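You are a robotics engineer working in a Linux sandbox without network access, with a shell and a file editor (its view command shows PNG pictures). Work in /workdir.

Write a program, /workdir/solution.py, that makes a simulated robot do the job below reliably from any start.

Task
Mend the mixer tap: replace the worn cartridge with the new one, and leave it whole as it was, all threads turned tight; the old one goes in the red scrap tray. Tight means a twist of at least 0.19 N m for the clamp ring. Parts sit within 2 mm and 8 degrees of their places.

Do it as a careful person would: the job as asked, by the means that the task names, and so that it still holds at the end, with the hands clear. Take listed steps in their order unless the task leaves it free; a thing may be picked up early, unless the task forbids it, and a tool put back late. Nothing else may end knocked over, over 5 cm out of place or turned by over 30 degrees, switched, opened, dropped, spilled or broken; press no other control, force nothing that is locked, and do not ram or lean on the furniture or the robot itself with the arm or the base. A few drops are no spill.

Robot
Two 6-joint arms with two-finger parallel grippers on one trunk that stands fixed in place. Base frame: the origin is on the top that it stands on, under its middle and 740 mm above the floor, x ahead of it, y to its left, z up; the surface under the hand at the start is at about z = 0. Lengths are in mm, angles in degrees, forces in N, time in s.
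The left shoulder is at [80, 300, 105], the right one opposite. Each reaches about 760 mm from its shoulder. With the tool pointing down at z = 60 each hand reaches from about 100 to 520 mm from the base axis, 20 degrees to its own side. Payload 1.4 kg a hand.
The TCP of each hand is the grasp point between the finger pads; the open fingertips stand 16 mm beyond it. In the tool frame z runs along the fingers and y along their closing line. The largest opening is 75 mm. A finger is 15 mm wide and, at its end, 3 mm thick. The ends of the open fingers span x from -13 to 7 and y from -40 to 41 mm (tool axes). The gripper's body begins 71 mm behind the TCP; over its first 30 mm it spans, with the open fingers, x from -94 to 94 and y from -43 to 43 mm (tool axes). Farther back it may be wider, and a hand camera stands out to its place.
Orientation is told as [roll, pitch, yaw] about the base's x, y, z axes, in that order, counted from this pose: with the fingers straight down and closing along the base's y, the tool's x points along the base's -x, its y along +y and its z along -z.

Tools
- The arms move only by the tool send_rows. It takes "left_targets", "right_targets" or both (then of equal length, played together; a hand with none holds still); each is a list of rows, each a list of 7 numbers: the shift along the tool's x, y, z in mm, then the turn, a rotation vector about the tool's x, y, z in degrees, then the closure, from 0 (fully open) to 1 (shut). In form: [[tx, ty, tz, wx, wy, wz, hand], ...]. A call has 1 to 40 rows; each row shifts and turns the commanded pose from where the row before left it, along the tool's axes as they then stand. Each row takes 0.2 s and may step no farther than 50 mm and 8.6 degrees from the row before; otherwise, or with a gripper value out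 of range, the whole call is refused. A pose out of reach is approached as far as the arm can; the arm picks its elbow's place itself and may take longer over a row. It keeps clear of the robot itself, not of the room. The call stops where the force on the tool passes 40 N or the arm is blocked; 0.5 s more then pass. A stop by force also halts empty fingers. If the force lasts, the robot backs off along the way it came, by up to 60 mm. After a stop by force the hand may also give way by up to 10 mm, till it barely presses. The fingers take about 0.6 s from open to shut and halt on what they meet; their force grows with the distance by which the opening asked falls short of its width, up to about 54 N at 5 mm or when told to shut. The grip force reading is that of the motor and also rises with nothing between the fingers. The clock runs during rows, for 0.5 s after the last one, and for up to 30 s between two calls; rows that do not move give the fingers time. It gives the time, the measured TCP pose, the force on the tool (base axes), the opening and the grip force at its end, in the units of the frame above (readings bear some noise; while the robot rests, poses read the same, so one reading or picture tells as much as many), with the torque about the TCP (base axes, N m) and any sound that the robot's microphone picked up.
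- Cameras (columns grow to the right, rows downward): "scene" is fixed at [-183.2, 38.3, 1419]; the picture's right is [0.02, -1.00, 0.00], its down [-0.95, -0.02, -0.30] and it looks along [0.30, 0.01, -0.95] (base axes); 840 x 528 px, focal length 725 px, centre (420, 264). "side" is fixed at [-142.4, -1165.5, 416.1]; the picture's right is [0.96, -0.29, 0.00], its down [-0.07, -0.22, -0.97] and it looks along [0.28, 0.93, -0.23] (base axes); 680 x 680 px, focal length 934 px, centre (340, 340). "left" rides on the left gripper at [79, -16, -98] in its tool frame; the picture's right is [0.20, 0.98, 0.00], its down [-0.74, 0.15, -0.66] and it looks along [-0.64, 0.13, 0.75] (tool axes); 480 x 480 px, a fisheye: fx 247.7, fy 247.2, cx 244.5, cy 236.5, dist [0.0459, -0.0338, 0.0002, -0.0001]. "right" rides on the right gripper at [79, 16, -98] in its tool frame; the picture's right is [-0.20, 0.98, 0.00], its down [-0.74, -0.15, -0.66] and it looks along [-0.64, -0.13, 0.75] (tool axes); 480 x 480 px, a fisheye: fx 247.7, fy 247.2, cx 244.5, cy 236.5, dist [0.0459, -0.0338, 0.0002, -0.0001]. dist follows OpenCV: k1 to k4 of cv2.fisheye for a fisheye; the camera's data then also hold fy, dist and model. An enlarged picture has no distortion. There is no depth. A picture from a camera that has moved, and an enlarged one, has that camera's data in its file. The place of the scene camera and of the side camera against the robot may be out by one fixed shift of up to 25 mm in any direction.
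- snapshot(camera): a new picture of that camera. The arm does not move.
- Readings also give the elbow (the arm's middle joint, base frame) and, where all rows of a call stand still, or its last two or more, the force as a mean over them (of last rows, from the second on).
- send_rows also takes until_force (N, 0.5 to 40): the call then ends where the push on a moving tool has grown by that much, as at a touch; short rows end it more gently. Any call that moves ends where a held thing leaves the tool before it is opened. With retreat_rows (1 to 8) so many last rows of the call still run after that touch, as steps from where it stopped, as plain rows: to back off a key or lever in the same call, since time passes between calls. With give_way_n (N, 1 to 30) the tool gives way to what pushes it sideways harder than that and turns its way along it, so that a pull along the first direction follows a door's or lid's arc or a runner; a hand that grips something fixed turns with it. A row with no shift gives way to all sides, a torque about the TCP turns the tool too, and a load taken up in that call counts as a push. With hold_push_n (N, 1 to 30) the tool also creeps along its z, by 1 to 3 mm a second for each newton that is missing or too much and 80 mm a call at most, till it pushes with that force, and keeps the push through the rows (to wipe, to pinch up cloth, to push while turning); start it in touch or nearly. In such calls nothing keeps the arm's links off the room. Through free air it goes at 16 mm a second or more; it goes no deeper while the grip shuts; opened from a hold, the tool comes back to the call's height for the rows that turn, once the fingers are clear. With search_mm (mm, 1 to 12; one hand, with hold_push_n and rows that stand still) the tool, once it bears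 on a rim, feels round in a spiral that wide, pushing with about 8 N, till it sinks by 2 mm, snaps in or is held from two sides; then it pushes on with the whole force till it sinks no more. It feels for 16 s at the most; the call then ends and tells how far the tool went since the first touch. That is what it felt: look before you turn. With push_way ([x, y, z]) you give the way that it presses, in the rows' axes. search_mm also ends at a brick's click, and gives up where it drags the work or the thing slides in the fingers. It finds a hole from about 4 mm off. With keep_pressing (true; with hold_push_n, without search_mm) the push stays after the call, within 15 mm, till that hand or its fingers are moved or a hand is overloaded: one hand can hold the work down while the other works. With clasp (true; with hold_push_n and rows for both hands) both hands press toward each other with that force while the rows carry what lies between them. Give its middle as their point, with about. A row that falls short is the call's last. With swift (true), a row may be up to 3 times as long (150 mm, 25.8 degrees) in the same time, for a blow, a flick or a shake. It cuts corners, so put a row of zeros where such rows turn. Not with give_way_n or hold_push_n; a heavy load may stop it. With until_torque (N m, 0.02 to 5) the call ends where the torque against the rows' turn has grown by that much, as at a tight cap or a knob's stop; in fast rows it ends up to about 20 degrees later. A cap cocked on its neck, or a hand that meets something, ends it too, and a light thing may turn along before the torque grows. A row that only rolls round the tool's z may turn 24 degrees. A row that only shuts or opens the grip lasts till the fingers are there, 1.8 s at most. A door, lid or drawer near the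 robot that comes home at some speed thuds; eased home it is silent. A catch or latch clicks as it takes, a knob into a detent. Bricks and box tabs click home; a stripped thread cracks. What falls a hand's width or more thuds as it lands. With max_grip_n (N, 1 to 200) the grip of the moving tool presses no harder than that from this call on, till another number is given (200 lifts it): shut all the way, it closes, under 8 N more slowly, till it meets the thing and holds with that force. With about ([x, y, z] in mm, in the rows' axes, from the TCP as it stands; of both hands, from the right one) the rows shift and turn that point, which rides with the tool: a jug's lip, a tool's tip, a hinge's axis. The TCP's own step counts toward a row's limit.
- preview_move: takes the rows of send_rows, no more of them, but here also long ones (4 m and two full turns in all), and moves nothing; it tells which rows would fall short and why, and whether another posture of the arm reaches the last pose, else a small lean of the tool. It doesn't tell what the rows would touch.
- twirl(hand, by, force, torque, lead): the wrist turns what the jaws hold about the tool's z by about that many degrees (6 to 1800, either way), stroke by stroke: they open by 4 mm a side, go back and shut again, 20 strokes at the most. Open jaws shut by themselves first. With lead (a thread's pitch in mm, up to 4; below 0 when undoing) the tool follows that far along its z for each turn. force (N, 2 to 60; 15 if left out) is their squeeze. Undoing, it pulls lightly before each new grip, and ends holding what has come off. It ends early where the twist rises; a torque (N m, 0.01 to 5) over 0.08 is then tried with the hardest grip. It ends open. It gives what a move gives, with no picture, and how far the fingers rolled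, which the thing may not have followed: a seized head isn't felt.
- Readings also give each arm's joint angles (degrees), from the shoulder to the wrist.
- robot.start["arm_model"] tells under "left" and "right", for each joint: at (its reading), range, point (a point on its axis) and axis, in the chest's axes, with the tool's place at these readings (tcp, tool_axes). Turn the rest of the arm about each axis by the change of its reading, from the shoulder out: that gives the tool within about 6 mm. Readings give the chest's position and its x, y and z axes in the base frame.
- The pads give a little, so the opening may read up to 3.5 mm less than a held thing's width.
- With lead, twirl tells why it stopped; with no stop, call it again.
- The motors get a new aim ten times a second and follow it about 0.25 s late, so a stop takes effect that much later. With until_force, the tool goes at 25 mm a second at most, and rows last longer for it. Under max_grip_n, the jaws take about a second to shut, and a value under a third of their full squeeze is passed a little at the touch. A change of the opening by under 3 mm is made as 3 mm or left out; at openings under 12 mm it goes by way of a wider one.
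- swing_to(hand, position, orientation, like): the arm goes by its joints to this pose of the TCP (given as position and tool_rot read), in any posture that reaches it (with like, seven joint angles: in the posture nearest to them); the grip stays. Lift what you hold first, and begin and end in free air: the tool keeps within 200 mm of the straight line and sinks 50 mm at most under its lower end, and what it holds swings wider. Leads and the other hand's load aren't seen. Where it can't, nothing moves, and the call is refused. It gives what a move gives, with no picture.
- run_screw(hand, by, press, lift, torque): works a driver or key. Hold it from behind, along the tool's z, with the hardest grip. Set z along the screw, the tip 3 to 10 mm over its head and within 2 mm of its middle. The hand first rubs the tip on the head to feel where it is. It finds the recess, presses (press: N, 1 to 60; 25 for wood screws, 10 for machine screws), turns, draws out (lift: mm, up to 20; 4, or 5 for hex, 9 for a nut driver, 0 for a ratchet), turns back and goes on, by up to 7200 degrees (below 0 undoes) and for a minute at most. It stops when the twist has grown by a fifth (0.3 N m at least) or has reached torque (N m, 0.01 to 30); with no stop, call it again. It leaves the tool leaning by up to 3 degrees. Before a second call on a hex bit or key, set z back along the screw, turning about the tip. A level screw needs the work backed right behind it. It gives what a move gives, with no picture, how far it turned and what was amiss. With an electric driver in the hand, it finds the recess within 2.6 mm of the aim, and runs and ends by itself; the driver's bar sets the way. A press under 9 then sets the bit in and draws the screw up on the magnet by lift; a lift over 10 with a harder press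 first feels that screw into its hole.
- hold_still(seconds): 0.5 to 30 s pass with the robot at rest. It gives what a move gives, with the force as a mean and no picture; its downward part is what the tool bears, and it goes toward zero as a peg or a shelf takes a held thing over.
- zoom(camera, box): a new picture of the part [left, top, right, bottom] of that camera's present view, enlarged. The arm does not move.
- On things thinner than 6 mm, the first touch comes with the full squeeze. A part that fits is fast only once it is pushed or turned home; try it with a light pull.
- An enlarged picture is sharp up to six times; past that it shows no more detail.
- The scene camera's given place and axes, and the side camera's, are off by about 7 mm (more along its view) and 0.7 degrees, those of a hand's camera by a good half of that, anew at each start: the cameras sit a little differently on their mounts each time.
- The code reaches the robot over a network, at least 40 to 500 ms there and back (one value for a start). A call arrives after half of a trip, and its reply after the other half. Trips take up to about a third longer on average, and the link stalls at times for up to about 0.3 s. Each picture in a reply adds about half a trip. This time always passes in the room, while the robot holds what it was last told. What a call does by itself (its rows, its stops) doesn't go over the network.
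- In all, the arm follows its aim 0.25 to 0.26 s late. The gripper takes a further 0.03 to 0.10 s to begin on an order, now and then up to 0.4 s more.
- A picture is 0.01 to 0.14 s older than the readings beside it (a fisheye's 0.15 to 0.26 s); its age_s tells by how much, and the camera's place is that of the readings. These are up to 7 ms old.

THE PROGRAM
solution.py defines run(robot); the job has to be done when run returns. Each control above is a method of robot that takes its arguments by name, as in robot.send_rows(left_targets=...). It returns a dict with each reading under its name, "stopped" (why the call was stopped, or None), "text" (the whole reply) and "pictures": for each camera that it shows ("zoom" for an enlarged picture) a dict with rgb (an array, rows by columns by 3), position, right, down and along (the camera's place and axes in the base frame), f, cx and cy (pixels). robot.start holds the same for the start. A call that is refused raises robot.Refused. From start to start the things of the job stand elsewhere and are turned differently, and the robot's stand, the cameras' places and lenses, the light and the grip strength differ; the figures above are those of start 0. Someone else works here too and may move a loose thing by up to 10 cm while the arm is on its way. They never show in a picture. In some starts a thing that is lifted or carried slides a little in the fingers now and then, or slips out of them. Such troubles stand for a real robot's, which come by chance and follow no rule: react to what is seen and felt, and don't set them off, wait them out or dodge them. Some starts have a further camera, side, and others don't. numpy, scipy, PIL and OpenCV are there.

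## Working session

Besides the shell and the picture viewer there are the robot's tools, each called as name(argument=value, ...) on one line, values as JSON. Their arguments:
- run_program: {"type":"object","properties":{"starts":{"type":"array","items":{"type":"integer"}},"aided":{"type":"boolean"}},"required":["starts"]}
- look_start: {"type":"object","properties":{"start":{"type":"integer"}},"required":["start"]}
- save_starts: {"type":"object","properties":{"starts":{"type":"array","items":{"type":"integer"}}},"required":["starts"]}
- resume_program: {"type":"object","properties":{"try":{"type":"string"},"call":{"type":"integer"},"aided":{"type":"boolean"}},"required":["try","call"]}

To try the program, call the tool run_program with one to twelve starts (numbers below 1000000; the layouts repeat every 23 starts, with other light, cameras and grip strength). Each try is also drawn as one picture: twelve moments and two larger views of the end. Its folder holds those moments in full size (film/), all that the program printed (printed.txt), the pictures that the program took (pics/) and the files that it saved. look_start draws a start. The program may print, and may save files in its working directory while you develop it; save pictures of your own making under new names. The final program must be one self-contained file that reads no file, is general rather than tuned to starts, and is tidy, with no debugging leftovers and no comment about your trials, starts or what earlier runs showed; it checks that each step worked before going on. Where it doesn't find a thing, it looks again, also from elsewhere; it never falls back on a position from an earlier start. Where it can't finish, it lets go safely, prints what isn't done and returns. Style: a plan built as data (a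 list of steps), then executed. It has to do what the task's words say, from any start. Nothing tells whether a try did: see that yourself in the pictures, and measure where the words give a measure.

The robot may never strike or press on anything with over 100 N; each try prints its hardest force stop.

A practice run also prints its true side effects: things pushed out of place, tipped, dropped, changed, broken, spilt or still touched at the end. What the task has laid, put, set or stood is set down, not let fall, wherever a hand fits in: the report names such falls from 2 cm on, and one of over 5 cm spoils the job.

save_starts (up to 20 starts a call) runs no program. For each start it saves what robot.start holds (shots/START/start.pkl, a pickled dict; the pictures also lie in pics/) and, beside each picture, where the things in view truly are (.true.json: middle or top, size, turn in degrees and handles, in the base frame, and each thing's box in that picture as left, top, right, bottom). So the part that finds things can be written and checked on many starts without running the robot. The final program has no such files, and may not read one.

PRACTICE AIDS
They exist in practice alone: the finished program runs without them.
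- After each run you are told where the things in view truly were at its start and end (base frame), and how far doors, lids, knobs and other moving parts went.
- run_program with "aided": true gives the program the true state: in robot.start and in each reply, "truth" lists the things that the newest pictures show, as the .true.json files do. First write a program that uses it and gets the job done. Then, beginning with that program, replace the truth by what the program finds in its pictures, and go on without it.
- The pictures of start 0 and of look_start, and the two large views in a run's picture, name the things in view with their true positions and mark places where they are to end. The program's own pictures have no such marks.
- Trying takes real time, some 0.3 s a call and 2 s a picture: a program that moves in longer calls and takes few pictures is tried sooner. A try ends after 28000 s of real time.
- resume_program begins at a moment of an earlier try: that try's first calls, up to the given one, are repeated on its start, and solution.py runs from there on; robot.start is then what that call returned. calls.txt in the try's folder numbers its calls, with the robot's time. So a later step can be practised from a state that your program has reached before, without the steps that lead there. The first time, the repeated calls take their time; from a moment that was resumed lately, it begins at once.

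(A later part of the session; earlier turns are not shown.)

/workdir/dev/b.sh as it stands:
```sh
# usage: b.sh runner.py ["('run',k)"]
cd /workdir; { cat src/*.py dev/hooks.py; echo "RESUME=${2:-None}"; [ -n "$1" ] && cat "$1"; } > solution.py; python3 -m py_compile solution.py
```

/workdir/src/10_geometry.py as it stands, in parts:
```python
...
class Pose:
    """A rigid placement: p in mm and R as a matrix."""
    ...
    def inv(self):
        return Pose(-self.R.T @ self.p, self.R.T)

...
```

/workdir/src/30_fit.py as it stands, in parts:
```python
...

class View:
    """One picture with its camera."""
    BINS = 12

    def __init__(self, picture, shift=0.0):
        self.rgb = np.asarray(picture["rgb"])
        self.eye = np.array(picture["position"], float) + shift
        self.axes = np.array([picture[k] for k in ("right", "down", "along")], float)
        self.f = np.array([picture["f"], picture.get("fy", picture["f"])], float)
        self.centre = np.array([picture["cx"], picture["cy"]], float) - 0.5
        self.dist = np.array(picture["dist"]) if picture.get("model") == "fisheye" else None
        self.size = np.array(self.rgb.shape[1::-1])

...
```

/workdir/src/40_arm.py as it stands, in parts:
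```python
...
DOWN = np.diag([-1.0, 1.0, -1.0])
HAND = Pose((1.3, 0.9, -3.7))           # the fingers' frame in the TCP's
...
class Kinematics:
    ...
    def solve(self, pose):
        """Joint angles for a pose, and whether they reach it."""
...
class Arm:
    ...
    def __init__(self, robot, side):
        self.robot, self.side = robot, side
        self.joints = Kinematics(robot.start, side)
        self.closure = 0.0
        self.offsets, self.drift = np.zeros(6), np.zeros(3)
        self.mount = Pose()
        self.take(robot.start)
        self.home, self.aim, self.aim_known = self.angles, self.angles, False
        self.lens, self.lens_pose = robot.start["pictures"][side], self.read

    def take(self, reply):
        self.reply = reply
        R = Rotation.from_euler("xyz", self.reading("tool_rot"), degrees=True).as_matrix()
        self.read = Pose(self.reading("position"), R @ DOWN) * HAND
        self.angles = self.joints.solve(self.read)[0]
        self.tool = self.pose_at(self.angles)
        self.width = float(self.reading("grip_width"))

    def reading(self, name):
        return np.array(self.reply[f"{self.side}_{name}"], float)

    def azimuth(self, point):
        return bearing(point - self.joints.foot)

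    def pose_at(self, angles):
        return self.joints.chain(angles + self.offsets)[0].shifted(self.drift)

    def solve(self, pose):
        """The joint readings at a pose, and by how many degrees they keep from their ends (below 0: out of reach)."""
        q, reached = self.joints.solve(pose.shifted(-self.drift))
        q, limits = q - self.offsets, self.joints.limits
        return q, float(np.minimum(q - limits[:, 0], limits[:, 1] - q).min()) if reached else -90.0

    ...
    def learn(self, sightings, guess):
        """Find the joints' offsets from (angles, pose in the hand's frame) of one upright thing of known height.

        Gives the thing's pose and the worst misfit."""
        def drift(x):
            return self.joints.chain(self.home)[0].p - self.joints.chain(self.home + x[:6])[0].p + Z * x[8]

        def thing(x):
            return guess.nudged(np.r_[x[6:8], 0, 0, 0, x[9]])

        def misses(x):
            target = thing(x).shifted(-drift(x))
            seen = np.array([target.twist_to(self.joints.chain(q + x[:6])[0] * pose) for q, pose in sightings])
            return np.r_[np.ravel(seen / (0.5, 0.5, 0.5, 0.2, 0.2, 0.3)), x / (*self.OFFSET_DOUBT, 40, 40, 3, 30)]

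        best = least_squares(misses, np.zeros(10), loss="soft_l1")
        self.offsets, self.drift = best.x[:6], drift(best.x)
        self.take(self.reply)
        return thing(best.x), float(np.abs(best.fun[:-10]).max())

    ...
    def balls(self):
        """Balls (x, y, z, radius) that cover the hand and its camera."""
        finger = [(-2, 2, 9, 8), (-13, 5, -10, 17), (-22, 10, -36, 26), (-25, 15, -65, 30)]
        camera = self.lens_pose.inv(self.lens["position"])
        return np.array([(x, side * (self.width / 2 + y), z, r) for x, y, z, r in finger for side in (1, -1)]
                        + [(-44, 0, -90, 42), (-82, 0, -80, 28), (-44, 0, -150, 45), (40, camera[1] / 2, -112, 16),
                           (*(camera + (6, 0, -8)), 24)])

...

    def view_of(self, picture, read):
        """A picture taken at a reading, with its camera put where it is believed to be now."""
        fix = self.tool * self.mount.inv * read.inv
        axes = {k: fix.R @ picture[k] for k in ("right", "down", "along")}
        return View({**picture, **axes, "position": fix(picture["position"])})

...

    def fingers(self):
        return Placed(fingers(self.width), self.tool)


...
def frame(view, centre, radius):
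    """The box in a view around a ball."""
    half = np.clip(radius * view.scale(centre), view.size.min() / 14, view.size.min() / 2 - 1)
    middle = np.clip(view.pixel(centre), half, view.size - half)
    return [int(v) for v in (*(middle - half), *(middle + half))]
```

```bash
TILES = [np.array([x, y, 0.0]) for x in (170, 410) for y in range(-600, 601, 240)]


def shows_colour(view, pose, thing):
    """Whether a good part of a thing is strongly of its colour."""
    if thing.colour is None:
        return True
    spread = np.random.default_rng(0).uniform(-0.7, 0.7, (400, 3)) * (thing.radius, thing.radius, thing.height / 2)
    rgb = view.colours(view.pixel(pose(spread + Z * thing.height / 2)))
    return np.mean(rgb[:, thing.colour] > 1.5 * rgb[:, 2 - thing.colour].clip(min=rgb[:, 1] * (thing.colour == RED)) + 10) > 0.1


def slot_turn(view, pose):
    """By how much the slot in a cartridge's red foot is turned from the x of its pose: 0 or 90."""
    face = 90 * round(bearing(pose.inv(view.eye)) / 90)

    def red(angles):
        rgb = view.colours(view.pixel(pose([heading(face + a) * 14.3 + Z * z for a in angles for z in (1.6, 2.4, 3.2)])))
        return float(np.mean(rgb[:, 0] - rgb[:, 1]))

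    beside = max(red((-30, -26, -22)), red((22, 26, 30)))
    say("slot", face, red((-5, 0, 5)), beside)  # DEV
    return (face if red((-5, 0, 5)) < 0.6 * beside else face + 90) % 180


class Lookout(Bench):
    def screens(self, apart=None):
        """What the hand puts between its camera and the table."""
        return [self.arm.fingers()] + [Placed(part.shapes, self.world(part)) for part in self.at("hand") if part is not apart]

    def tap_screen(self, apart=None):
        return [Placed(self.tap_shapes(apart), self.tap)] if self.body.place == "table" and apart is not self.body else []

    # ---- searching

    def hunt(self, camera, thing, centre, reach, rests, sway=0.0):
        """Search a square of the table for a thing; notes its pose and tells whether it is there."""
        shapes, by_hand = self.shapes_of(thing), camera is self.arm
        view = camera.snapshot() if by_hand else camera.zoom(centre, reach + thing.radius)
        screens = self.tap_screen(thing) + (self.screens() if by_hand else [])
        count = int(np.ceil(reach / np.linalg.norm(centre - view.eye) / min(0.06, 9 / thing.radius)))
        steps = ((np.arange(count) + 0.5) * 2 / count - 1) * reach
        cells = [np.array([centre[0] + x, centre[1] + y, 0]) for x in steps for y in steps]
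        cells = [cell + Z * self.floor(cell, thing) for cell in cells if 0 < cell[0] < 620 and abs(cell[1]) < 800]
        slack = np.clip(0.05 * max(thing.radius, thing.height / 2), 1.2, 4.5)
        tried = []
        for merit, pose in sweep(view, shapes, [rest.shifted(c) for c in cells for rest in rests], reach / count, slack, screens):
            if merit < 0.4 or len(tried) > 3:
                break
            if self.taken(thing, pose) or any((np.abs(pose.twist_to(p)) < 3 * slack + 6).all() for p in tried):
                continue
            tried.append(pose)
            middle = pose(Z * thing.height / 2)
            close = view if by_hand and thing.radius > 50 else camera.zoom(middle, 1.5 * max(thing.radius, thing.height / 2))
            ray = unit(middle - close.eye)
            cov = doubt(pose, 1.5 * slack, (0.7, 0.7, 4), sway=sway, pivot=close.eye)
            cov[:3, :3] += np.outer(ray, ray) * 15 ** 2
            fit = fit_pose([close], shapes, pose, cov, screens, tries=3)
            log_fit("hunt %s merit %.2f" % (thing.name, merit), [close], fit, pose, fit.pose)  # DEV
            if fit.share > FOUND and shows_colour(close, fit.pose, thing):
                self.put(thing, "table", fit.pose if by_hand else self.grounded(thing, fit.pose, ray))
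                return True
        return False

    def taken(self, thing, pose):
        """Whether a pose lies where another part is known to be."""
        others = [self.world(part)(Z * part.height / 2) for part in self.at("tap", "table") if part is not thing and self.tap]
        return isinstance(thing, Part) and any(np.linalg.norm((pose(Z * thing.height / 2) - p)[:2]) < 25 for p in others)

    def grounded(self, thing, pose, ray):
        """A pose seen from afar, slid along the line of sight until it rests on what lies under it."""
        rest = max(thing.rests, key=lambda r: np.trace(r.R.T @ pose.R))
        drop = self.floor(pose(Z * thing.height / 2), thing) + rest.p[2] - pose.p[2]
        return Pose(pose.p + ray * drop / ray[2], turn(Z * rotvec(pose.R @ rest.R.T)[2]) @ rest.R)

    def lookouts(self, thing):
        """Cameras and squares in which to search for a thing; moves the arms so that each can be seen."""
        start = thing.pose.p if thing.pose else self.tap.p if self.tap else np.mean(TILES, axis=0)
        tiles = sorted((t for t in TILES if np.linalg.norm(t - self.arm.joints.foot) < 620), key=lambda t: np.linalg.norm(t - start))
        wide = thing is self.body or thing is self.tray
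        squares = [(start, 450)] if wide else [(start, 130)] + [(tile, 125) for tile in tiles if isinstance(thing, Part)]
        yield self.overhead, *squares[0]
        for azimuth in (85, 40):
            self.stow(azimuth)
            for square in squares:
                yield self.overhead, *square
        for tile in [start, *tiles]:
            way = self.arm.azimuth(tile)
            out = np.clip(np.linalg.norm((tile - self.arm.joints.foot)[:2]) - 70, 230, 400)
            self.travel(self.arm.lifted(Pose(self.arm.joints.foot + heading(way) * out, attitude(way, 10)), 220))
            yield self.arm, tile, 125

    def locate(self, thing):
        """Search for a thing whose place is not known."""
        if thing.place == "lost":
            found = any(self.hunt(camera, thing, centre, reach, thing.rests) for camera, centre, reach in self.lookouts(thing))
            need(found, f"the {thing.name} is nowhere to be seen")
            say("located", thing.name, thing.pose.p, thing.pose.yaw, thing.pose.lean)  # DEV

    # ---- looking closely

    def sight(self, shapes, expected, cov, screens, focus, radius):
        """Find shapes in a wide picture, then exactly in an enlarged one."""
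        wide = self.arm.snapshot()
        rough = fit_pose([wide], shapes, expected, cov, screens)
        views = [wide, self.arm.zoom(rough.pose(Z * focus), radius)]
        return views, fit_pose(views, shapes, expected, cov, screens, near=rough)

    def see_tap(self, apart=None, focus=None, radius=45, shift=3.0, sway=0.3):
        """Look at the tap, leaving one of its parts out of the fit; gives the pictures."""
        screens = self.screens() + ([Placed(apart.shapes, self.world(apart))] if apart else [])
        cov = doubt(self.tap, shift, spin=shift, sway=sway, pivot=self.arm.tool.p)
        views, fit = self.sight(self.tap_shapes(apart), self.tap, cov, screens, focus or self.tap_top() - 25, radius)
        log_fit("tap", views, fit, self.tap * raised(110), fit.pose * raised(110))  # DEV
        if fit.share < SEEN:
            self.lose(self.body, "the tap is not where it was")
        self.body.pose = fit.pose
        return views

    def see_on_tap(self, part):
        views = self.see_tap(part, focus=part.pose.p[2] + part.height / 2)
        pose = self.world(part)
        cov = doubt(pose, (0.7, 0.7, 3), 1.5, spin=3)
        fit = fit_pose(views, part.shapes, pose, cov, self.screens() + self.tap_screen(part))
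        log_fit(part.name + " on tap", views, fit, pose, fit.pose)  # DEV
        if fit.share < SEEN:
            self.lose(part, f"the {part.name} does not show on the tap")
        self.put(part, "tap", fit.pose)

    def see_on_table(self, thing):
        pose, screens = thing.pose, self.screens() + self.tap_screen()
        cov = doubt(pose, (5, 5, 3), (0.5, 0.5, 4))
        radius = max(42, 1.2 * thing.radius, 55 * (thing.shapes is LEVER))
        views, fit = self.sight(thing.shapes, pose, cov, screens, thing.height / 2, radius)
        if thing.shapes is CARTRIDGE:
            turned = [fit.pose * raised(0, spin) for spin in range(-36, 46, 12)]
            fit = max((refine_pose(views, CARTRIDGE, p, p, doubt(p, 1, 0.5, spin=8), screens) for p in turned),
                      key=lambda f: f.share + f.shares[1] / 2)
        log_fit(thing.name + " on table", views, fit, pose, fit.pose)  # DEV
        if fit.share < SEEN:
            self.lose(thing, f"the {thing.name} is not where it was")
        thing.pose = fit.pose * raised(0, slot_turn(views[1], fit.pose) if thing is self.parts["new"] else 0)

    def grips(self, part):
        return abs(self.arm.width - part.width + 1) < 3.5

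    def see_in_hand(self, part, views=None):
        views = views or [self.arm.zoom(self.world(part)((part.blade / 4, 0, part.height / 2)), 48)]
        if not self.grips(part):
            self.lose(part, f"the {part.name} is not between the fingers")
        pivot = self.world(part) * raised(part.pinch)
        for size in (1, 2.5):
            cov = doubt(pivot, (2.5 * size, 0.7, 2.5 * size), (0.7, 4 * size, 0.7), spin=2 * size * (part.blade > 0), axes=self.arm.tool.R)
            fit = fit_pose(views, [Placed(part.shapes, raised(-part.pinch))], pivot, cov, self.screens(part), tries=3)
            if fit.share > 0.7:
                break
        log_fit(part.name + " in hand", views, fit, pivot, fit.pose)  # DEV
        need(fit.share > SEEN, f"the {part.name} does not show in the hand")
        self.put(part, "hand", fit.pose * raised(-part.pinch))


E
cat > src/60_job.py <<'E'
# ---------------------------------------------------------------- handling the parts

THREAD_PITCH = 1.5
RING_LOOSE = 96.0   # height of the clamp ring's foot when it rests on the thread
TIGHT = 0.45        # N m at the wrist, which includes the wrist's own friction
PUSH_HOME = 31.0


class Handler(Lookout):
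    def ease(self, poses, posts):
        """How well the arm can take up these poses: far from joint ends and things, and not much turned."""
        arm, balls = self.arm, self.arm.balls()
        spare = min(min(arm.margin(pose), room(balls_at(pose, balls), posts).min()) for pose in poses)
        turned = abs(wrap(bearing(poses[0].R[:, 1]) - 90 - arm.azimuth(poses[0].p)))
        return min(spare, 14) - turned / 30

    def placings(self, pose, spins, grip, rise, posts):
        """The like placings of a part as (ease, pose) for a grip, the easiest first."""
        natural = self.arm.azimuth(pose.p) - bearing((pose * grip).R[:, 1]) + 90
        poses = [pose * raised(0, spin) for spin in spins if abs(wrap(spin - natural)) < 112]
        rated = [(self.ease([p * grip, (p * grip).shifted(Z * rise)], posts), p) for p in poses]
        return sorted(rated, key=lambda pair: -pair[0]) or [(-99, pose)]

    def tap_placing(self, part, grip):
        rise = part.entry + 12 - part.seat
        return self.placings(self.tap * raised(part.seat), part.spins, grip, rise, self.posts(self.body))[0]

    def choose_grip(self, part, for_tap):
        """The hand's pose in the part's frame that is easiest here and, if asked, at the tap; None if none will do."""
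        pose, rated = self.world(part), []
        posts = self.posts(self.body if part.place == "tap" else part)
        rise = max(45, part.entry + 12 - part.seat) if part.place == "tap" else 35
        for facing in part.facings:
            for tilt in (20, 28, 36, 10, 0):
                grip = pinching(Z * part.pinch, attitude(facing, tilt))
                limit = self.tap_placing(part, grip)[0] if for_tap else 99
                rated += [(min(ease, limit) - abs(tilt - 20) / 6, placing, grip)
                          for ease, placing in self.placings(pose, part.spins, grip, rise, posts)]
        for ease, placing, grip in sorted(rated, key=lambda entry: -entry[0])[:12]:
            if ease > -5 and self.arm.reaches((placing * grip).shifted(Z * rise), (placing * grip).shifted(-Z * 4)):
                say("grip", part.name, "ease %.1f" % ease, "tilt %.0f" % (180 - grip.lean), "off %.0f" % wrap(bearing((placing * grip).R[:, 1]) - 90 - self.arm.azimuth(pose.p)))  # DEV
                self.put(part, part.place, placing)
                return grip
        return None

    def see(self, part):
        """Look at a part before taking it; tells whether it is about as it was thought to be."""
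        before = self.world(part)
        if part.place == "tap":
            self.see_on_tap(part)
        else:
            self.see_on_table(part)
        return (np.abs(before.twist_to(self.world(part))) < 10).all()

    def pick(self, part, for_tap):
        """Take a part from the tap or the table; tells whether there was a grip for it."""
        arm, on_tap = self.arm, part.place == "tap"
        arm.grip(min(FULL_OPENING, part.width + 32))
        rise = (self.tap_top() - part.pose.p[2] if on_tap else part.height) - part.pinch + 28
        for _ in range(3):
            grip = self.choose_grip(part, for_tap)
            if grip is None:
                return False
            self.travel((self.world(part) * grip).shifted(Z * rise))
            if self.see(part):
                break
        self.go((self.world(part) * grip).shifted(Z * (rise - 4)), shake=True)
        self.go((self.world(part) * grip).shifted(Z * 3), until_force=12)
        need(self.see(part), f"the {part.name} has shifted")
        self.go(self.world(part) * grip, shake=True)
        say("at grip", arm.tool.twist_to(self.world(part) * grip))  # DEV
        arm.grip(0)
        show(arm, "gripped")  # DEV
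        need(self.grips(part), f"the fingers missed the {part.name}")
        lift = max(45, part.entry + 12 - part.pose.p[2]) if on_tap else 28
        self.put(part, "hand", self.world(part))
        self.go(arm.goal.shifted(Z * lift), pace=4)
        show(arm, "lifted")  # DEV
        need(arm.goal.p[2] - arm.tool.p[2] < 14, f"the {part.name} does not come off")
        self.see_in_hand(part)
        return True

    def hold(self, part, for_tap=False):
        """Have a part in the hand; for the tap, by way of a handier spot if need be."""
        self.locate(part)
        if part.place != "hand" and not self.pick(part, for_tap):
            need(for_tap, f"the {part.name} is out of reach")
            self.lay_aside(part)
            need(self.pick(part, for_tap), f"no grip on the {part.name} suits the tap")

    def free_spot(self, part):
        """An upright pose on the board where the held part and the hand have room."""
        arm, posts, load, rated = self.arm, self.posts(), self.load(), []
        for x in range(-105, 106, 15):
            for y in range(-225, 226, 15):
                point = self.board.pose((x, y, BOARD_TOP))
                spot = upright(point, arm.azimuth(point) + 90 - bearing(part.pose.inv.R[:, 1]))
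                spare = room(balls_at(spot * part.pose.inv, load), posts).min()
                reach = np.linalg.norm(point - arm.joints.foot)
                rated.append((min(spare, 45) - np.linalg.norm(point - self.tap.p) / 12 - abs(reach - 290) / 12, spot))
        for _, spot in sorted(rated, key=lambda pair: -pair[0])[:60]:
            if arm.margin(spot * part.pose.inv) > 8 and arm.reaches((spot * part.pose.inv).shifted(-Z * 12)):
                return spot
        raise Trouble("the board has no free spot")

    def release(self, part):
        self.arm.grip(part.width + 20)
        if not self.arm.aim_known:
            self.arm.reset_aim()

    def set_down(self, part, spot):
        """Lower the held part onto a spot under it until it touches, and let go."""
        arm = self.arm
        self.go((spot * part.pose.inv).shifted(Z * 9), shake=True)
        for force in (4, 7, 10):
            touched = arm.line(arm.goal.shifted(-Z * 24), pace=2.5, until_force=force)
            above = self.world(part).p[2] - spot.p[2]
            show(arm, "down %.1f" % above)  # DEV
            if above < 3:
                break
        need(touched and above < 7 and self.grips(part), f"the {part.name} did not come down on its spot")
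        self.put(part, "table", self.world(part))
        self.release(part)
        self.go(arm.goal.shifted(Z * (part.height - part.pinch + 24)))
        self.see_on_table(part)

    def lay_aside(self, part):
        self.hold(part)
        spot = self.free_spot(part)
        self.travel((spot * part.pose.inv).shifted(Z * 20))
        self.see_in_hand(part)
        self.set_down(part, spot)

    def align(self, part, height, spin):
        """Bring the held part over the tap, with its foot at a height."""
        for _ in range(5):
            self.see_in_hand(part, self.see_tap(focus=height + 5, radius=48))
            goal = self.tap * raised(height, spin)
            miss = self.world(part).twist_to(goal)
            say("align", height, miss)  # DEV
            if np.linalg.norm(miss[:2]) < 0.7 and abs(miss[2]) < 3 and np.linalg.norm(miss[3:]) < 1.2:
                return
            goal = goal * part.pose.inv
            if np.abs(miss).max() < 3:
                goal = self.arm.goal.nudged(0.7 * self.arm.tool.twist_to(goal))
            self.go(goal, shake=True)
        need(np.linalg.norm(miss[:2]) < 2.5, f"the {part.name} does not line up with the tap")

    def press(self, force, lowest):
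        """Push straight down with a force, giving way sideways, and ease off again."""
        arm = self.arm
        rest = arm.reading("wrist_force").clip(-2, 2)
        for _ in range(40):
            felt = arm.reading("wrist_force") - rest
            if felt[2] > force or arm.tool.p[2] < lowest:
                break
            give = 0.4 * (felt[:2] - felt[:2].clip(-2, 2))
            self.go(arm.goal.shifted(np.r_[give, -np.clip((force - felt[2]) / 3, 2, 5)]), pace=2)
            show(arm, "push %s" % (self.tap.inv * arm.tool).p)  # DEV
        self.go(arm.tool, pace=5)

    # ---- the thread

    def ring_grip(self, ring, offset):
        return pinching(self.tap(Z * (ring.pose.p[2] + ring.pinch)), attitude(self.arm.azimuth(self.tap.p) + offset, 0))

    def over_ring(self):
        return pinching(self.tap(Z * 168), attitude(self.arm.azimuth(self.tap.p), 20))

    def roll(self, by, rise=0.0, **options):
        """Turn the hand about the tap's axis, counterclockwise from above."""
        axis, n = upright(self.tap(Z * 105)), int(1 + abs(by) / 8)
        start = axis.inv * self.arm.goal
        return self.arm.follow([axis * raised(rise * min(1, 3 * k / n), by * k / n) * start for k in range(1, n + 1)], **options)

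    def roll_to(self, offset):
        now = wrap(bearing(self.arm.goal.R[:, 1]) - 90 - self.arm.azimuth(self.tap.p))
        stopped = self.roll(offset - now)
        need(not stopped, stopped)

    def take_ring(self, ring, offset):
        """Shut the fingers on the ring, with the hand straight down and turned by offset."""
        arm = self.arm
        self.release(ring)
        if np.linalg.norm(arm.tool.p - self.ring_grip(ring, 0).p) > 15:
            self.travel(self.over_ring())
            self.see_on_tap(ring)
            self.go(self.over_ring(), shake=True)
            self.go(self.ring_grip(ring, 0), until_force=12)
        self.roll_to(offset)
        self.see_on_tap(ring)
        self.go(self.ring_grip(ring, offset), shake=True)
        arm.grip(0)
        show(arm, "on ring")  # DEV
        need(self.grips(ring), "the fingers missed the clamp ring")

    def leave_ring(self, ring):
        self.release(ring)
        self.roll_to(0)
        self.see_on_tap(ring)
        self.go(self.over_ring())


# ---------------------------------------------------------------- the job

class Job(Handler):
    def find_tap(self):
        self.locate(self.body)
        self.arm = min(self.arms.values(), key=lambda arm: np.linalg.norm(self.tap.p - arm.joints.foot))

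    def calibrate(self):
        """Learn where the camera sits on the hand, and the joints' offsets from several views of the tap."""
        arm = self.arm
        self.travel(Pose(self.tap(Z * 215), attitude(arm.azimuth(self.tap.p), 25)))
        view = arm.zoom(arm.tool.p, 62)
        fit = fit_pose([view], fingers(arm.width), arm.tool, doubt(arm.tool, 4.5, sway=0.35, pivot=view.eye), tries=6)
        log_fit("fingers", [view], fit, arm.tool, fit.pose)  # DEV
        need(fit.share > 0.7, "the fingers do not show clearly")
        arm.mount = arm.mount * arm.tool.inv * fit.pose
        if not self.hunt(arm, self.body, self.tap.p, 70, [raised(0, self.tap.yaw)], sway=3):
            self.lose(self.body, "the tap does not show in the hand's camera")
        sightings, guess = [], upright((*self.tap.p[:2], BOARD_TOP + 120), self.tap.yaw)
        for tilt, roll in ((25, 0), (17, 55), (17, -55), (35, 0)):
            if sightings:
                self.travel(Pose(self.tap(Z * 195), attitude(arm.azimuth(self.tap.p), tilt) @ turn(Z * roll)))
            self.see_tap(focus=110, radius=55, shift=4, sway=2 / (1 + len(sightings)))
            sightings.append((arm.angles, arm.tool.inv * self.tap * raised(120)))
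            middle, misfit = arm.learn(sightings, guess)
            self.body.pose = middle * raised(-120)
            say("offsets", arm.offsets, arm.drift, self.tap.p, misfit)  # DEV
        need(misfit < 6, "the views of the tap do not agree")

    def survey(self):
        """Match the overhead camera to the arm by the tap, and find the other things."""
        self.stow()
        tap = self.tap
        if not self.hunt(self.overhead, self.body, tap.p, 60, [raised(0, tap.yaw)]):
            self.lose(self.body, "the tap does not show from overhead")
        self.overhead.shift += tap.p - self.tap.p
        self.body.pose = tap
        for thing in (self.board, self.tray, self.parts["new"]):
            self.locate(thing)

    def take_off(self, part):
        if part.place != "table":
            self.lay_aside(part)

    def unscrew(self, ring):
        arm = self.arm
        for _ in range(18):
            self.take_ring(ring, -82)
            level = arm.tool.p[2]
            stopped = self.roll(164, rise=10)
            show(arm, "undone z %.2f rise %.1f" % (ring.pose.p[2], arm.tool.p[2] - level))  # DEV
            need(not stopped, stopped)
            free = arm.tool.p[2] - level > 5 and ring.pose.p[2] > RING_LOOSE - 1.5
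            self.go(arm.goal.shifted(-Z * (13 if free else 9)), pace=3)
            ring.pose = raised(min(RING_LOOSE, ring.pose.p[2] + THREAD_PITCH / 2))
            if free:
                return self.leave_ring(ring)
        raise Trouble("the clamp ring does not come off its thread")

    def scrap(self, part):
        self.hold(part)
        self.locate(self.tray)
        for over in (55, 45):
            spot = self.placings(self.tray.pose * raised(4), ANY_WAY, part.pose.inv, over, self.posts(self.tray))[0][1]
            self.travel((spot * part.pose.inv).shifted(Z * over))
            if over == 55:
                self.see_on_table(self.tray)
        self.see_in_hand(part)
        self.set_down(part, spot)
        need(np.abs(self.tray.pose.inv(part.pose.p)[:2]).max() < 30, f"the {part.name} is not in the tray")

    def install(self, part):
        """Set a part on the tap and push it home; the clamp ring only as far as its thread."""
        arm, loose = self.arm, part is self.parts["ring"]
        home = RING_LOOSE if loose else part.seat
        self.hold(part, for_tap=True)
        seat = self.tap_placing(part, part.pose.inv)[1]
        spin = (self.tap.inv * seat).yaw
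        self.travel((seat * part.pose.inv).shifted(Z * (part.entry + 12 - part.seat)))
        if part.mouth < part.entry:
            self.align(part, part.entry + 10, spin)
        self.align(part, part.mouth + 6, spin)
        self.press(7 if loose else PUSH_HOME, (self.tap * raised(home - 5, spin) * part.pose.inv).p[2])
        self.put(part, "tap", self.tap * raised(max(home, (self.tap.inv * self.world(part)).p[2]), spin))
        self.release(part)
        self.see_on_tap(part)
        say("seated", part.pose.p, part.pose.lean, part.pose.yaw)  # DEV
        self.go(arm.goal.shifted(Z * (self.tap_top() - part.pose.p[2] - part.pinch + 28)))
        need(part.pose.p[2] < home + 1.2 and part.pose.lean < 4, f"the {part.name} does not sit in its place")

    def tighten(self, ring):
        arm = self.arm
        for _ in range(18):
            self.take_ring(ring, 82)
            stopped = self.roll(-160, rise=-6, until_torque=0.2)
            show(arm, "done up z %.2f yaw %.0f" % (ring.pose.p[2], bearing(arm.tool.R[:, 1])))  # DEV
            ring.pose = raised(max(ring.seat, ring.pose.p[2] - THREAD_PITCH / 2))
            for _ in range(10 if stopped else 0):
                self.roll(-2.5)
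                show(arm, "twist yaw %.1f" % bearing(arm.tool.R[:, 1]))  # DEV
                if arm.reading("wrist_torque")[2] > TIGHT:
                    self.roll(3)
                    self.leave_ring(ring)
                    return need(ring.pose.p[2] < ring.seat + 1, "the clamp ring has jammed on its thread")
        raise Trouble("the clamp ring does not come tight")

    def recover(self):
        """Get the hand clear of everything, and find what has got lost."""
        arm = self.arm
        for part in self.at("hand"):
            if not self.grips(part):
                self.put(part, "lost", self.world(part))
        if not self.at("hand"):
            arm.grip(min(FULL_OPENING, arm.width + 20))
        arm.reset_aim()
        if arm.tool.p[2] < 190:
            arm.line(arm.lifted(arm.goal, min(190, arm.tool.p[2] + 70)), pace=6)
        self.locate(self.body)


PLAN = [
    ("find the tap", Job.find_tap, None),
    ("calibrate the arm at the tap", Job.calibrate, None),
    ("find the board, the tray and the new cartridge", Job.survey, None),
    ("take the lever off", Job.take_off, "lever"),
    ("take the dome cover off", Job.take_off, "dome"),
    ("unscrew the clamp ring", Job.unscrew, "ring"),
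    ("take the clamp ring off", Job.take_off, "ring"),
    ("put the worn cartridge in the scrap tray", Job.scrap, "worn"),
    ("put the new cartridge in", Job.install, "new"),
    ("set the clamp ring on", Job.install, "ring"),
    ("tighten the clamp ring", Job.tighten, "ring"),
    ("put the dome cover on", Job.install, "dome"),
    ("put the lever on", Job.install, "lever"),
    ("clear the hand away", Job.stow, None),
]


E
python3 - <<'E'
s=open('/workdir/src/25_parts.py').read()
s=s.replace('''    pose: Pose = None    # in the frame of its place; of a lost thing, where it was last
''','''    pose: Pose = None    # in the frame of its place; of a lost thing, where it was last
    colour: int = None   # the colour channel that marks it
''').replace('Part("new cartridge", **cartridge)','Part("new cartridge", **cartridge, colour=BLUE)').replace('ANY_WAY = ','RED, BLUE = 0, 2\nANY_WAY = ')
open('/workdir/src/25_parts.py','w').write(s)
s=open('/workdir/src/40_arm.py').read()
s=s.replace('and "a pose is out of reach")','and OUT_OF_REACH)').replace('FULL_OPENING = 75.0\n','FULL_OPENING = 75.0\nOUT_OF_REACH = "a pose is out of reach"\n')
open('/workdir/src/40_arm.py','w').write(s)
s=open('/workdir/dev/hooks.py').read()
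s=s[:s.index('class Counted')].replace("(r['stopped'] or '')[:110]","(r['stopped'] or '')[:260]")+'''
class Counted:
    def __init__(s,robot,start=None): s._r=robot; s.n=0; s.start=start or robot.start; s.Refused=robot.Refused; s.seen={}
    def __getattr__(s,k):
        f=getattr(s._r,k)
        def g(**kw):
            r=f(**kw); s.n+=k!='preview_move'
            if k in('snapshot','zoom'):
                for t in r.get('truth',()):
                    if 'centre' in t and t['name'] in ('mixer tap body','new cartridge','worn cartridge','dome cover','tap lever','clamp ring','red scrap tray'):
                        v=np.r_[t['centre'],t['yaw'],t.get('tilt',0)]
                        if t['name'] not in s.seen or np.abs(v-s.seen[t['name']])[[0,1,2,4]].max()>3 : s.seen[t['name']]=v; say('      TRUE',s.n,t['name'],v)
            elif r.get('stopped') or 'heard' in r['text']: say('      call',s.n,k,r.get('stopped'),[l for l in r['text'].split('\\n') if 'heard' in l])
            return r
        return g
def things(job): return dict(job.parts,body=job.body,tray=job.tray,board=job.board)
def save_state(job,k):
    P=lambda p: None if p is None else (p.p,p.R)
    d=dict(n=job.robot.n,k=k,side=job.arm.side,shift=job.overhead.shift,things={n:(p.place,P(p.pose)) for n,p in things(job).items()},
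      arms={s:(a.offsets,a.drift,a.aim,a.aim_known,P(a.mount),a.closure,{k:v for k,v in a.reply.items() if k not in('pictures','truth')}) for s,a in job.arms.items()},extra={k:v for k,v in job.__dict__.items() if isinstance(v,(int,float,np.ndarray))})
    pickle.dump(d,open('state%s.pkl'%k,'wb'))
    if k==0: pickle.dump(job.robot.start,open('start.pkl','wb'))
def load_state(robot,path,k):
    d=pickle.load(open(f'/workdir/runs/{path}/state{k}.pkl','rb')); st=pickle.load(open(f'/workdir/runs/{path}/start.pkl','rb')); pickle.dump(st,open('start.pkl','wb'))
    job=Job(Counted(robot,st)); job.robot.n=d['n']; P=lambda p: None if p is None else Pose(*p)
    job.arm=job.arms[d['side']]; job.overhead.shift=d['shift']; job.__dict__.update(d['extra'])
    for n,(pl,p) in d['things'].items(): t=things(job)[n]; t.place=pl; t.pose=P(p)
    for s,(o,dr,aim,kn,m,c,r) in d['arms'].items(): a=job.arms[s]; a.offsets,a.drift,a.aim,a.aim_known,a.mount,a.closure=o,dr,aim,kn,P(m),c; a.take(r)
    return job
'''
open('/workdir/dev/hooks.py','w').write(s)
open('/workdir/dev/aided.py','w').write('''
def run(robot):
    job,first=(load_state(robot,*RESUME),int(str(RESUME[1]).split('_')[0])) if RESUME else (Job(Counted(robot)),0)
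    for k,(what,step,name) in enumerate(PLAN):
        if k<first: continue
        save_state(job,k); say('==',k,what,'call',job.robot.n,'real %.0f cpu %.0f'%(time.time()-T0,time.process_time()))
        for attempt in range(3):
            try:
                if attempt or (k==first and RESUME and '_' in str(RESUME[1])): job.recover()
                step(job,*([job.parts[name]] if name else [])); break
            except Trouble as e:
                print('TROUBLE',k,str(e)[:80]); say('TROUBLE',k,e,'state %d_%d call'%(k,attempt),job.robot.n); show(job.arm,'trouble'); save_state(job,'%d_%d'%(k,attempt))
        else: return
    say('done',job.robot.n,'real %.0f cpu %.0f'%(time.time()-T0,time.process_time())); print('done')
''')
E
sh dev/b.sh dev/aided.py; python3 -m pyflakes solution.py 2>/dev/null | head
```

```text
(no output)
```

run_program(starts=[0,5,11], aided=true)

```text
start 0: the program crashed; ended at 20 s after 5 calls; force stops 0; side effects: none; picture: runs/019_start0/film.png
truly, at the start (base frame, mm): mixer tap body middle [343.0, -104.0, 58.0], turned -99.0 degrees; new cartridge middle [141.0, -197.0, 30.0], turned 145.0 degrees; dome cover middle [370.0, -108.0, 113.0], turned -99.0 degrees; tap lever middle [343.0, -104.0, 146.0], turned -99.0 degrees; scrap top [331.0, -265.0, 12.0], turned 91.0 degrees; red scrap tray middle [331.0, -265.0, 22.0], turned 91.0 degrees; mixer tap board middle [330.0, -120.0, 12.0], turned -90.0 degrees; mixer tap leaflet middle [639.0, 257.0, 133.0], turned -90.0 degrees; green t-shirt middle [361.0, -602.0, 32.0], its own corners (two of the hem, then the upper outer ends) [[365.0, -681.0, 1.0], [357.0, -609.0, 1.0], [459.0, -553.0, 1.0], [284.0, -657.0, 1.0]], the middle of its top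 edge [383.0, -518.0, 5.0], 20% lying open
truly, at the end (base frame, mm): mixer tap body middle [343.0, -104.0, 58.0], turned -99.0 degrees; new cartridge middle [141.0, -197.0, 30.0], turned 145.0 degrees; dome cover middle [370.0, -108.0, 113.0], turned -99.0 degrees; tap lever middle [343.0, -104.0, 146.0], turned -99.0 degrees; scrap top [331.0, -265.0, 12.0], turned 91.0 degrees; mixer tap board middle [330.0, -120.0, 12.0], turned -90.0 degrees; mixer tap leaflet middle [639.0, 257.0, 133.0], turned -90.0 degrees; red scrap tray middle [331.0, -265.0, 22.0], turned 91.0 degrees
Traceback (most recent call last):
  File "solution.py", line 1475, in run
    step(job,*([job.parts[name]] if name else [])); break
    ~~~~^^^^^^^^^^^^^^^^^^^^^^^^^^^^^^^^^^^^^^^^^^
  File "solution.py", line 1295, in calibrate
    view = arm.zoom(arm.tool.p, 62)
  File "solution.py", line 738, in zoom
    self.take(self.robot.zoom(camera=self.side, box=box))
    ~~~~~~~~~^^^^^^^^^^^^^^^^^^^^^^^^^^^^^^^^^^^^^^^^^^^^
  File "solution.py", line 589, in take
    R = Rotation.from_euler("xyz", self.reading("tool_rot"), degrees=True).as_matrix()
                                   ~~~~~~~~~~~~^^^^^^^^^^^^
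  File "solution.py", line 596, in reading
    return np.array(self.reply[f"{self.side}_{name}"], float)
                    ~~~~~~~~~~^^^^^^^^^^^^^^^^^^^^^^^
KeyError: 'right_tool_rot'

start 5: the program crashed; ended at 16 s after 5 calls; force stops 0; side effects: none; picture: runs/019_start5/film.png
truly, at the start (base frame, mm): mixer tap body middle [334.0, 290.0, 58.0], turned -85.0 degrees; new cartridge middle [183.0, 144.0, 38.0], turned -45.0 degrees; dome cover middle [361.0, 292.0, 113.0], turned -85.0 degrees; tap lever middle [334.0, 290.0, 146.0], turned -85.0 degrees; scrap top [226.0, 26.0, 12.0], turned -144.0 degrees; green t-shirt middle [361.0, -302.0, 32.0], its own corners (two of the hem, then the upper outer ends) [[365.0, -381.0, 1.0], [357.0, -309.0, 1.0], [459.0, -253.0, 1.0], [284.0, -357.0, 1.0]], the middle of its top edge [383.0, -218.0, 5.0], 20% lying open; mixer tap board middle [302.0, 220.0, 12.0], turned -92.0 degrees; red scrap tray middle [226.0, 26.0, 22.0], turned -144.0 degrees; mixer tap leaflet middle [638.0, 563.0, 133.0], turned -86.0 degrees
truly, at the end (base frame, mm): mixer tap body middle [334.0, 290.0, 58.0], turned -85.0 degrees; new cartridge middle [183.0, 144.0, 38.0], turned -45.0 degrees; dome cover middle [361.0, 292.0, 113.0], turned -85.0 degrees; tap lever middle [334.0, 290.0, 146.0], turned -85.0 degrees; scrap top [226.0, 26.0, 12.0], turned -144.0 degrees; green t-shirt middle [361.0, -302.0, 32.0], its own corners (two of the hem, then the upper outer ends) [[365.0, -381.0, 1.0], [357.0, -309.0, 1.0], [459.0, -253.0, 1.0], [284.0, -357.0, 1.0]], the middle of its top edge [383.0, -218.0, 5.0], 20% lying open; mixer tap board middle [302.0, 220.0, 12.0], turned -92.0 degrees; red scrap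 tray middle [226.0, 26.0, 22.0], turned -144.0 degrees; mixer tap leaflet middle [638.0, 563.0, 133.0], turned -86.0 degrees
Traceback (most recent call last):
  File "solution.py", line 1475, in run
    step(job,*([job.parts[name]] if name else [])); break
    ~~~~^^^^^^^^^^^^^^^^^^^^^^^^^^^^^^^^^^^^^^^^^^
  File "solution.py", line 1295, in calibrate
    view = arm.zoom(arm.tool.p, 62)
  File "solution.py", line 738, in zoom
    self.take(self.robot.zoom(camera=self.side, box=box))
    ~~~~~~~~~^^^^^^^^^^^^^^^^^^^^^^^^^^^^^^^^^^^^^^^^^^^^
  File "solution.py", line 589, in take
    R = Rotation.from_euler("xyz", self.reading("tool_rot"), degrees=True).as_matrix()
                                   ~~~~~~~~~~~~^^^^^^^^^^^^
  File "solution.py", line 596, in reading
    return np.array(self.reply[f"{self.side}_{name}"], float)
                    ~~~~~~~~~~^^^^^^^^^^^^^^^^^^^^^^^
KeyError: 'left_tool_rot'

start 11: the program crashed; ended at 24 s after 5 calls; force stops 0; side effects: none; picture: runs/019_start11/film.png
truly, at the start (base frame, mm): mixer tap body middle [326.0, -168.0, 58.0], turned -35.0 degrees; new cartridge middle [454.0, -422.0, 38.0], turned 30.0 degrees; dome cover middle [342.0, -146.0, 113.0], turned -35.0 degrees; tap lever middle [326.0, -168.0, 146.0], turned -35.0 degrees; scrap top [482.0, -314.0, 12.0], turned -130.0 degrees; red scrap tray middle [482.0, -314.0, 22.0], turned -130.0 degrees; mixer tap leaflet middle [354.0, 371.0, 133.0], turned -48.0 degrees; mixer tap board middle [413.0, -180.0, 12.0], turned -46.0 degrees; water purifier board middle [311.0, -85.0, -168.0], turned -45.0 degrees; green t-shirt middle [751.0, -453.0, 32.0], its own corners (two of the hem, then the upper outer ends) [[811.0, -506.0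, 1.0], [754.0, -461.0, 1.0], [786.0, -349.0, 1.0], [736.0, -547.0, 1.0]], the middle of its top edge [708.0, -378.0, 5.0], 20% lying open
truly, at the end (base frame, mm): mixer tap body middle [326.0, -168.0, 58.0], turned -35.0 degrees; new cartridge middle [454.0, -422.0, 38.0], turned 30.0 degrees; dome cover middle [342.0, -146.0, 113.0], turned -35.0 degrees; tap lever middle [326.0, -168.0, 146.0], turned -35.0 degrees; scrap top [482.0, -314.0, 12.0], turned -130.0 degrees; mixer tap leaflet middle [354.0, 371.0, 133.0], turned -48.0 degrees; mixer tap board middle [413.0, -180.0, 12.0], turned -46.0 degrees; red scrap tray middle [482.0, -314.0, 22.0], turned -130.0 degrees; water purifier board middle [311.0, -85.0, -168.0], turned -45.0 degrees
Traceback (most recent call last):
  File "solution.py", line 1475, in run
    step(job,*([job.parts[name]] if name else [])); break
    ~~~~^^^^^^^^^^^^^^^^^^^^^^^^^^^^^^^^^^^^^^^^^^
  File "solution.py", line 1295, in calibrate
    view = arm.zoom(arm.tool.p, 62)
  File "solution.py", line 738, in zoom
    self.take(self.robot.zoom(camera=self.side, box=box))
    ~~~~~~~~~^^^^^^^^^^^^^^^^^^^^^^^^^^^^^^^^^^^^^^^^^^^^
  File "solution.py", line 589, in take
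    R = Rotation.from_euler("xyz", self.reading("tool_rot"), degrees=True).as_matrix()
                                   ~~~~~~~~~~~~^^^^^^^^^^^^
  File "solution.py", line 596, in reading
    return np.array(self.reply[f"{self.side}_{name}"], float)
                    ~~~~~~~~~~^^^^^^^^^^^^^^^^^^^^^^^
KeyError: 'right_tool_rot'
```

```bash
cd /workdir && python3 - <<'E'
s=open('src/40_arm.py').read()
s=s.replace('''        self.lens, self.lens_pose = robot.start["pictures"][side], self.read
''','''        self.lens = robot.start["pictures"][side]
        self.camera = self.read.inv * camera_pose(self.lens)
''')
s=s.replace('''        self.read = Pose(self.reading("position"), R @ DOWN) * HAND
        self.angles = self.joints.solve(self.read)[0]
        self.tool = self.pose_at(self.angles)
        self.width = float(self.reading("grip_width"))
''','''        self.width = float(self.reading("grip_width"))
        self.note(Pose(self.reading("position"), R @ DOWN) * HAND)

    def note(self, read):
        """Keep the hand's pose as read, the joint angles for it, and where the hand then truly is."""
        self.read, self.angles = read, self.joints.solve(read)[0]
        self.tool = self.pose_at(self.angles)
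''')
s=s.replace('''        self.take(self.reply)
        return thing''','''        self.note(self.read)
        return thing''')
s=s.replace('''        camera = self.lens_pose.inv(self.lens["position"])
''','''        camera = self.camera.p
''')
a=s.index('    def view_of('); b=s.index('    def fingers(self)')
s=s[:a]+'''    def view_of(self, picture):
        """A picture with its camera put where it is believed to be now."""
        camera = self.tool * self.mount.inv * self.camera
        return View({**picture, "position": camera.p, **dict(zip(CAMERA_AXES, camera.R.T))})

    def fresh_view(self, picture):
        self.note(camera_pose(picture) * self.camera.inv)
        return self.view_of(picture)

    def snapshot(self):
        return self.fresh_view(self.robot.snapshot(camera=self.side)["pictures"][self.side])

    def zoom(self, centre, radius):
        """An enlarged picture of a ball."""
        box = frame(self.view_of(self.lens), centre, radius)
        return self.fresh_view(self.robot.zoom(camera=self.side, box=box)["pictures"]["zoom"])

'''+s[b:]
open('src/40_arm.py','w').write(s)
s=open('src/30_fit.py').read()
s=s.replace('''class View:
''','''CAMERA_AXES = ("right", "down", "along")


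def camera_pose(picture):
    return Pose(picture["position"], Rotation.from_matrix(np.array([picture[k] for k in CAMERA_AXES]).T).as_matrix())


class View:
''').replace('for k in ("right", "down", "along")], float)','for k in CAMERA_AXES], float)')
open('src/30_fit.py','w').write(s)
E
cat runs/016_start21/pics/006_zoom.json; echo; cat runs/016_start21/pics/00[45]_right.json; echo; cat runs/019_start*/log.txt; sh dev/b.sh dev/aided.py
```

```text
{"position": [204.6, -166.8, 263.1], "right": [-0.4402, 0.8956, 0.0644], "down": [0.4612, 0.1638, 0.872], "along": [0.7704, 0.4135, -0.4852], "f": 631.3, "cx": 239.8, "cy": 522.1, "age_s": 0.244}
{"position": [204.6, -166.8, 263.1], "right": [-0.4401, 0.8956, 0.0644], "down": [0.4613, 0.1639, 0.872], "along": [0.7704, 0.4135, -0.4853], "f": 247.7, "cx": 244.5, "cy": 236.5, "fy": 247.2, "dist": [0.0459, -0.0338, 0.0002, -0.0001], "model": "fisheye", "age_s": 0.234}
== 0 find the tap call 0 real 0 cpu 0
      TRUE 1 mixer tap body [ 343. -104.   58.  -99.    0.]
      TRUE 1 new cartridge [ 141. -197.   30.  145.    0.]
      TRUE 1 dome cover [ 370. -108.  113.  -99.    0.]
      TRUE 1 tap lever [ 343. -104.  146.  -99.    0.]
      TRUE 1 red scrap tray [ 331. -265.   22.   91.    0.]
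  #1 hunt tap merit 0.67 0.88 n 702 moved [ 0.5 -0.1 -5.4 -0.1 -0.3  3.5]
located tap [364.7 -82.1   8. ] 171.54654704326435 0.0
== 1 calibrate the arm at the tap call 2 real 29 cpu 13
travel [364.7 -82.1 223. ] 12 level 0 spare 0
== 0 find the tap call 0 real 0 cpu 0
      TRUE 1 mixer tap body [ 326. -168.   58.  -35.    0.]
      TRUE 1 new cartridge [ 454. -422.   38.   30.    0.]
      TRUE 1 dome cover [ 342. -146.  113.  -35.    0.]
      TRUE 1 tap lever [ 326. -168.  146.  -35.    0.]
      TRUE 1 red scrap tray [ 482. -314.   22. -130.    0.]
  #1 hunt tap merit 0.58 0.68 n 714 moved [-0.5 -4.2 13.7  0.4 -0.5  2.6]
located tap [ 361.9 -125.1    8. ] -125.36288468750313 1.4787793334710982e-06
== 1 calibrate the arm at the tap call 2 real 35 cpu 17
travel [ 361.9 -125.1  223. ] 13 level 150 spare 2
== 0 find the tap call 0 real 0 cpu 1
      TRUE 1 mixer tap body [334. 290.  58. -85.   0.]
      TRUE 1 new cartridge [183. 144.  38. -45.   0.]
      TRUE 1 dome cover [361. 292. 113. -85.   0.]
      TRUE 1 tap lever [334. 290. 146. -85.   0.]
      TRUE 1 red scrap tray [ 226.   26.   22. -144.    0.]
  #1 hunt tap merit 0.53 0.71 n 687 moved [-4.1  0.4  6.5  0.2 -0.4  0.3]
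located tap [365.6 307.2   8. ] -175.66000829220837 0.0
== 1 calibrate the arm at the tap call 2 real 22 cpu 10
travel [365.6 307.2 223. ] 9 level 0 spare 0
```

run_program(starts=[0], aided=true)

```text
start 0: the program ran to its end; ended at 710 s after 376 calls; force stops 0; side effects: none; picture: runs/020_start0/film.png
truly, at the start (base frame, mm): mixer tap body middle [343.0, -104.0, 58.0], turned -99.0 degrees; new cartridge middle [141.0, -197.0, 30.0], turned 145.0 degrees; dome cover middle [370.0, -108.0, 113.0], turned -99.0 degrees; tap lever middle [343.0, -104.0, 146.0], turned -99.0 degrees; scrap top [331.0, -265.0, 12.0], turned 91.0 degrees; red scrap tray middle [331.0, -265.0, 22.0], turned 91.0 degrees; mixer tap board middle [330.0, -120.0, 12.0], turned -90.0 degrees; mixer tap leaflet middle [639.0, 257.0, 133.0], turned -90.0 degrees; green t-shirt middle [361.0, -602.0, 32.0], its own corners (two of the hem, then the upper outer ends) [[365.0, -681.0, 1.0], [357.0, -609.0, 1.0], [459.0, -553.0, 1.0], [284.0, -657.0, 1.0]], the middle of its top edge [383.0, -518.0, 5.0], 20% lying open
truly, at the end (base frame, mm): mixer tap body middle [346.0, -103.0, 58.0], turned -99.0 degrees; new cartridge middle [372.0, -108.0, 117.0], turned -98.0 degrees; clamp ring middle [346.0, 88.0, 21.0], turned -57.0 degrees; dome cover middle [449.0, -344.0, 25.0], turned -142.0 degrees; tap lever middle [210.0, -10.0, 23.0], turned -46.0 degrees; worn cartridge middle [334.0, -267.0, 42.0], turned -89.0 degrees; scrap top [332.0, -265.0, 12.0], turned 91.0 degrees; mixer tap board middle [331.0, -120.0, 12.0], turned -90.0 degrees; red scrap tray middle [332.0, -265.0, 22.0], turned 91.0 degrees; mixer tap leaflet middle [639.0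, 257.0, 133.0], turned -90.0 degrees
truly, parts that move: fold-out airer turns from 0 (shut) to 90 (open) degrees: 0 at the start, 0 to 0 on the way, 0 at the end
TROUBLE 8 the new cartridge does not sit in its place
TROUBLE 8 the new cartridge does not sit in its place
TROUBLE 8 the new cartridge does not sit in its place
```

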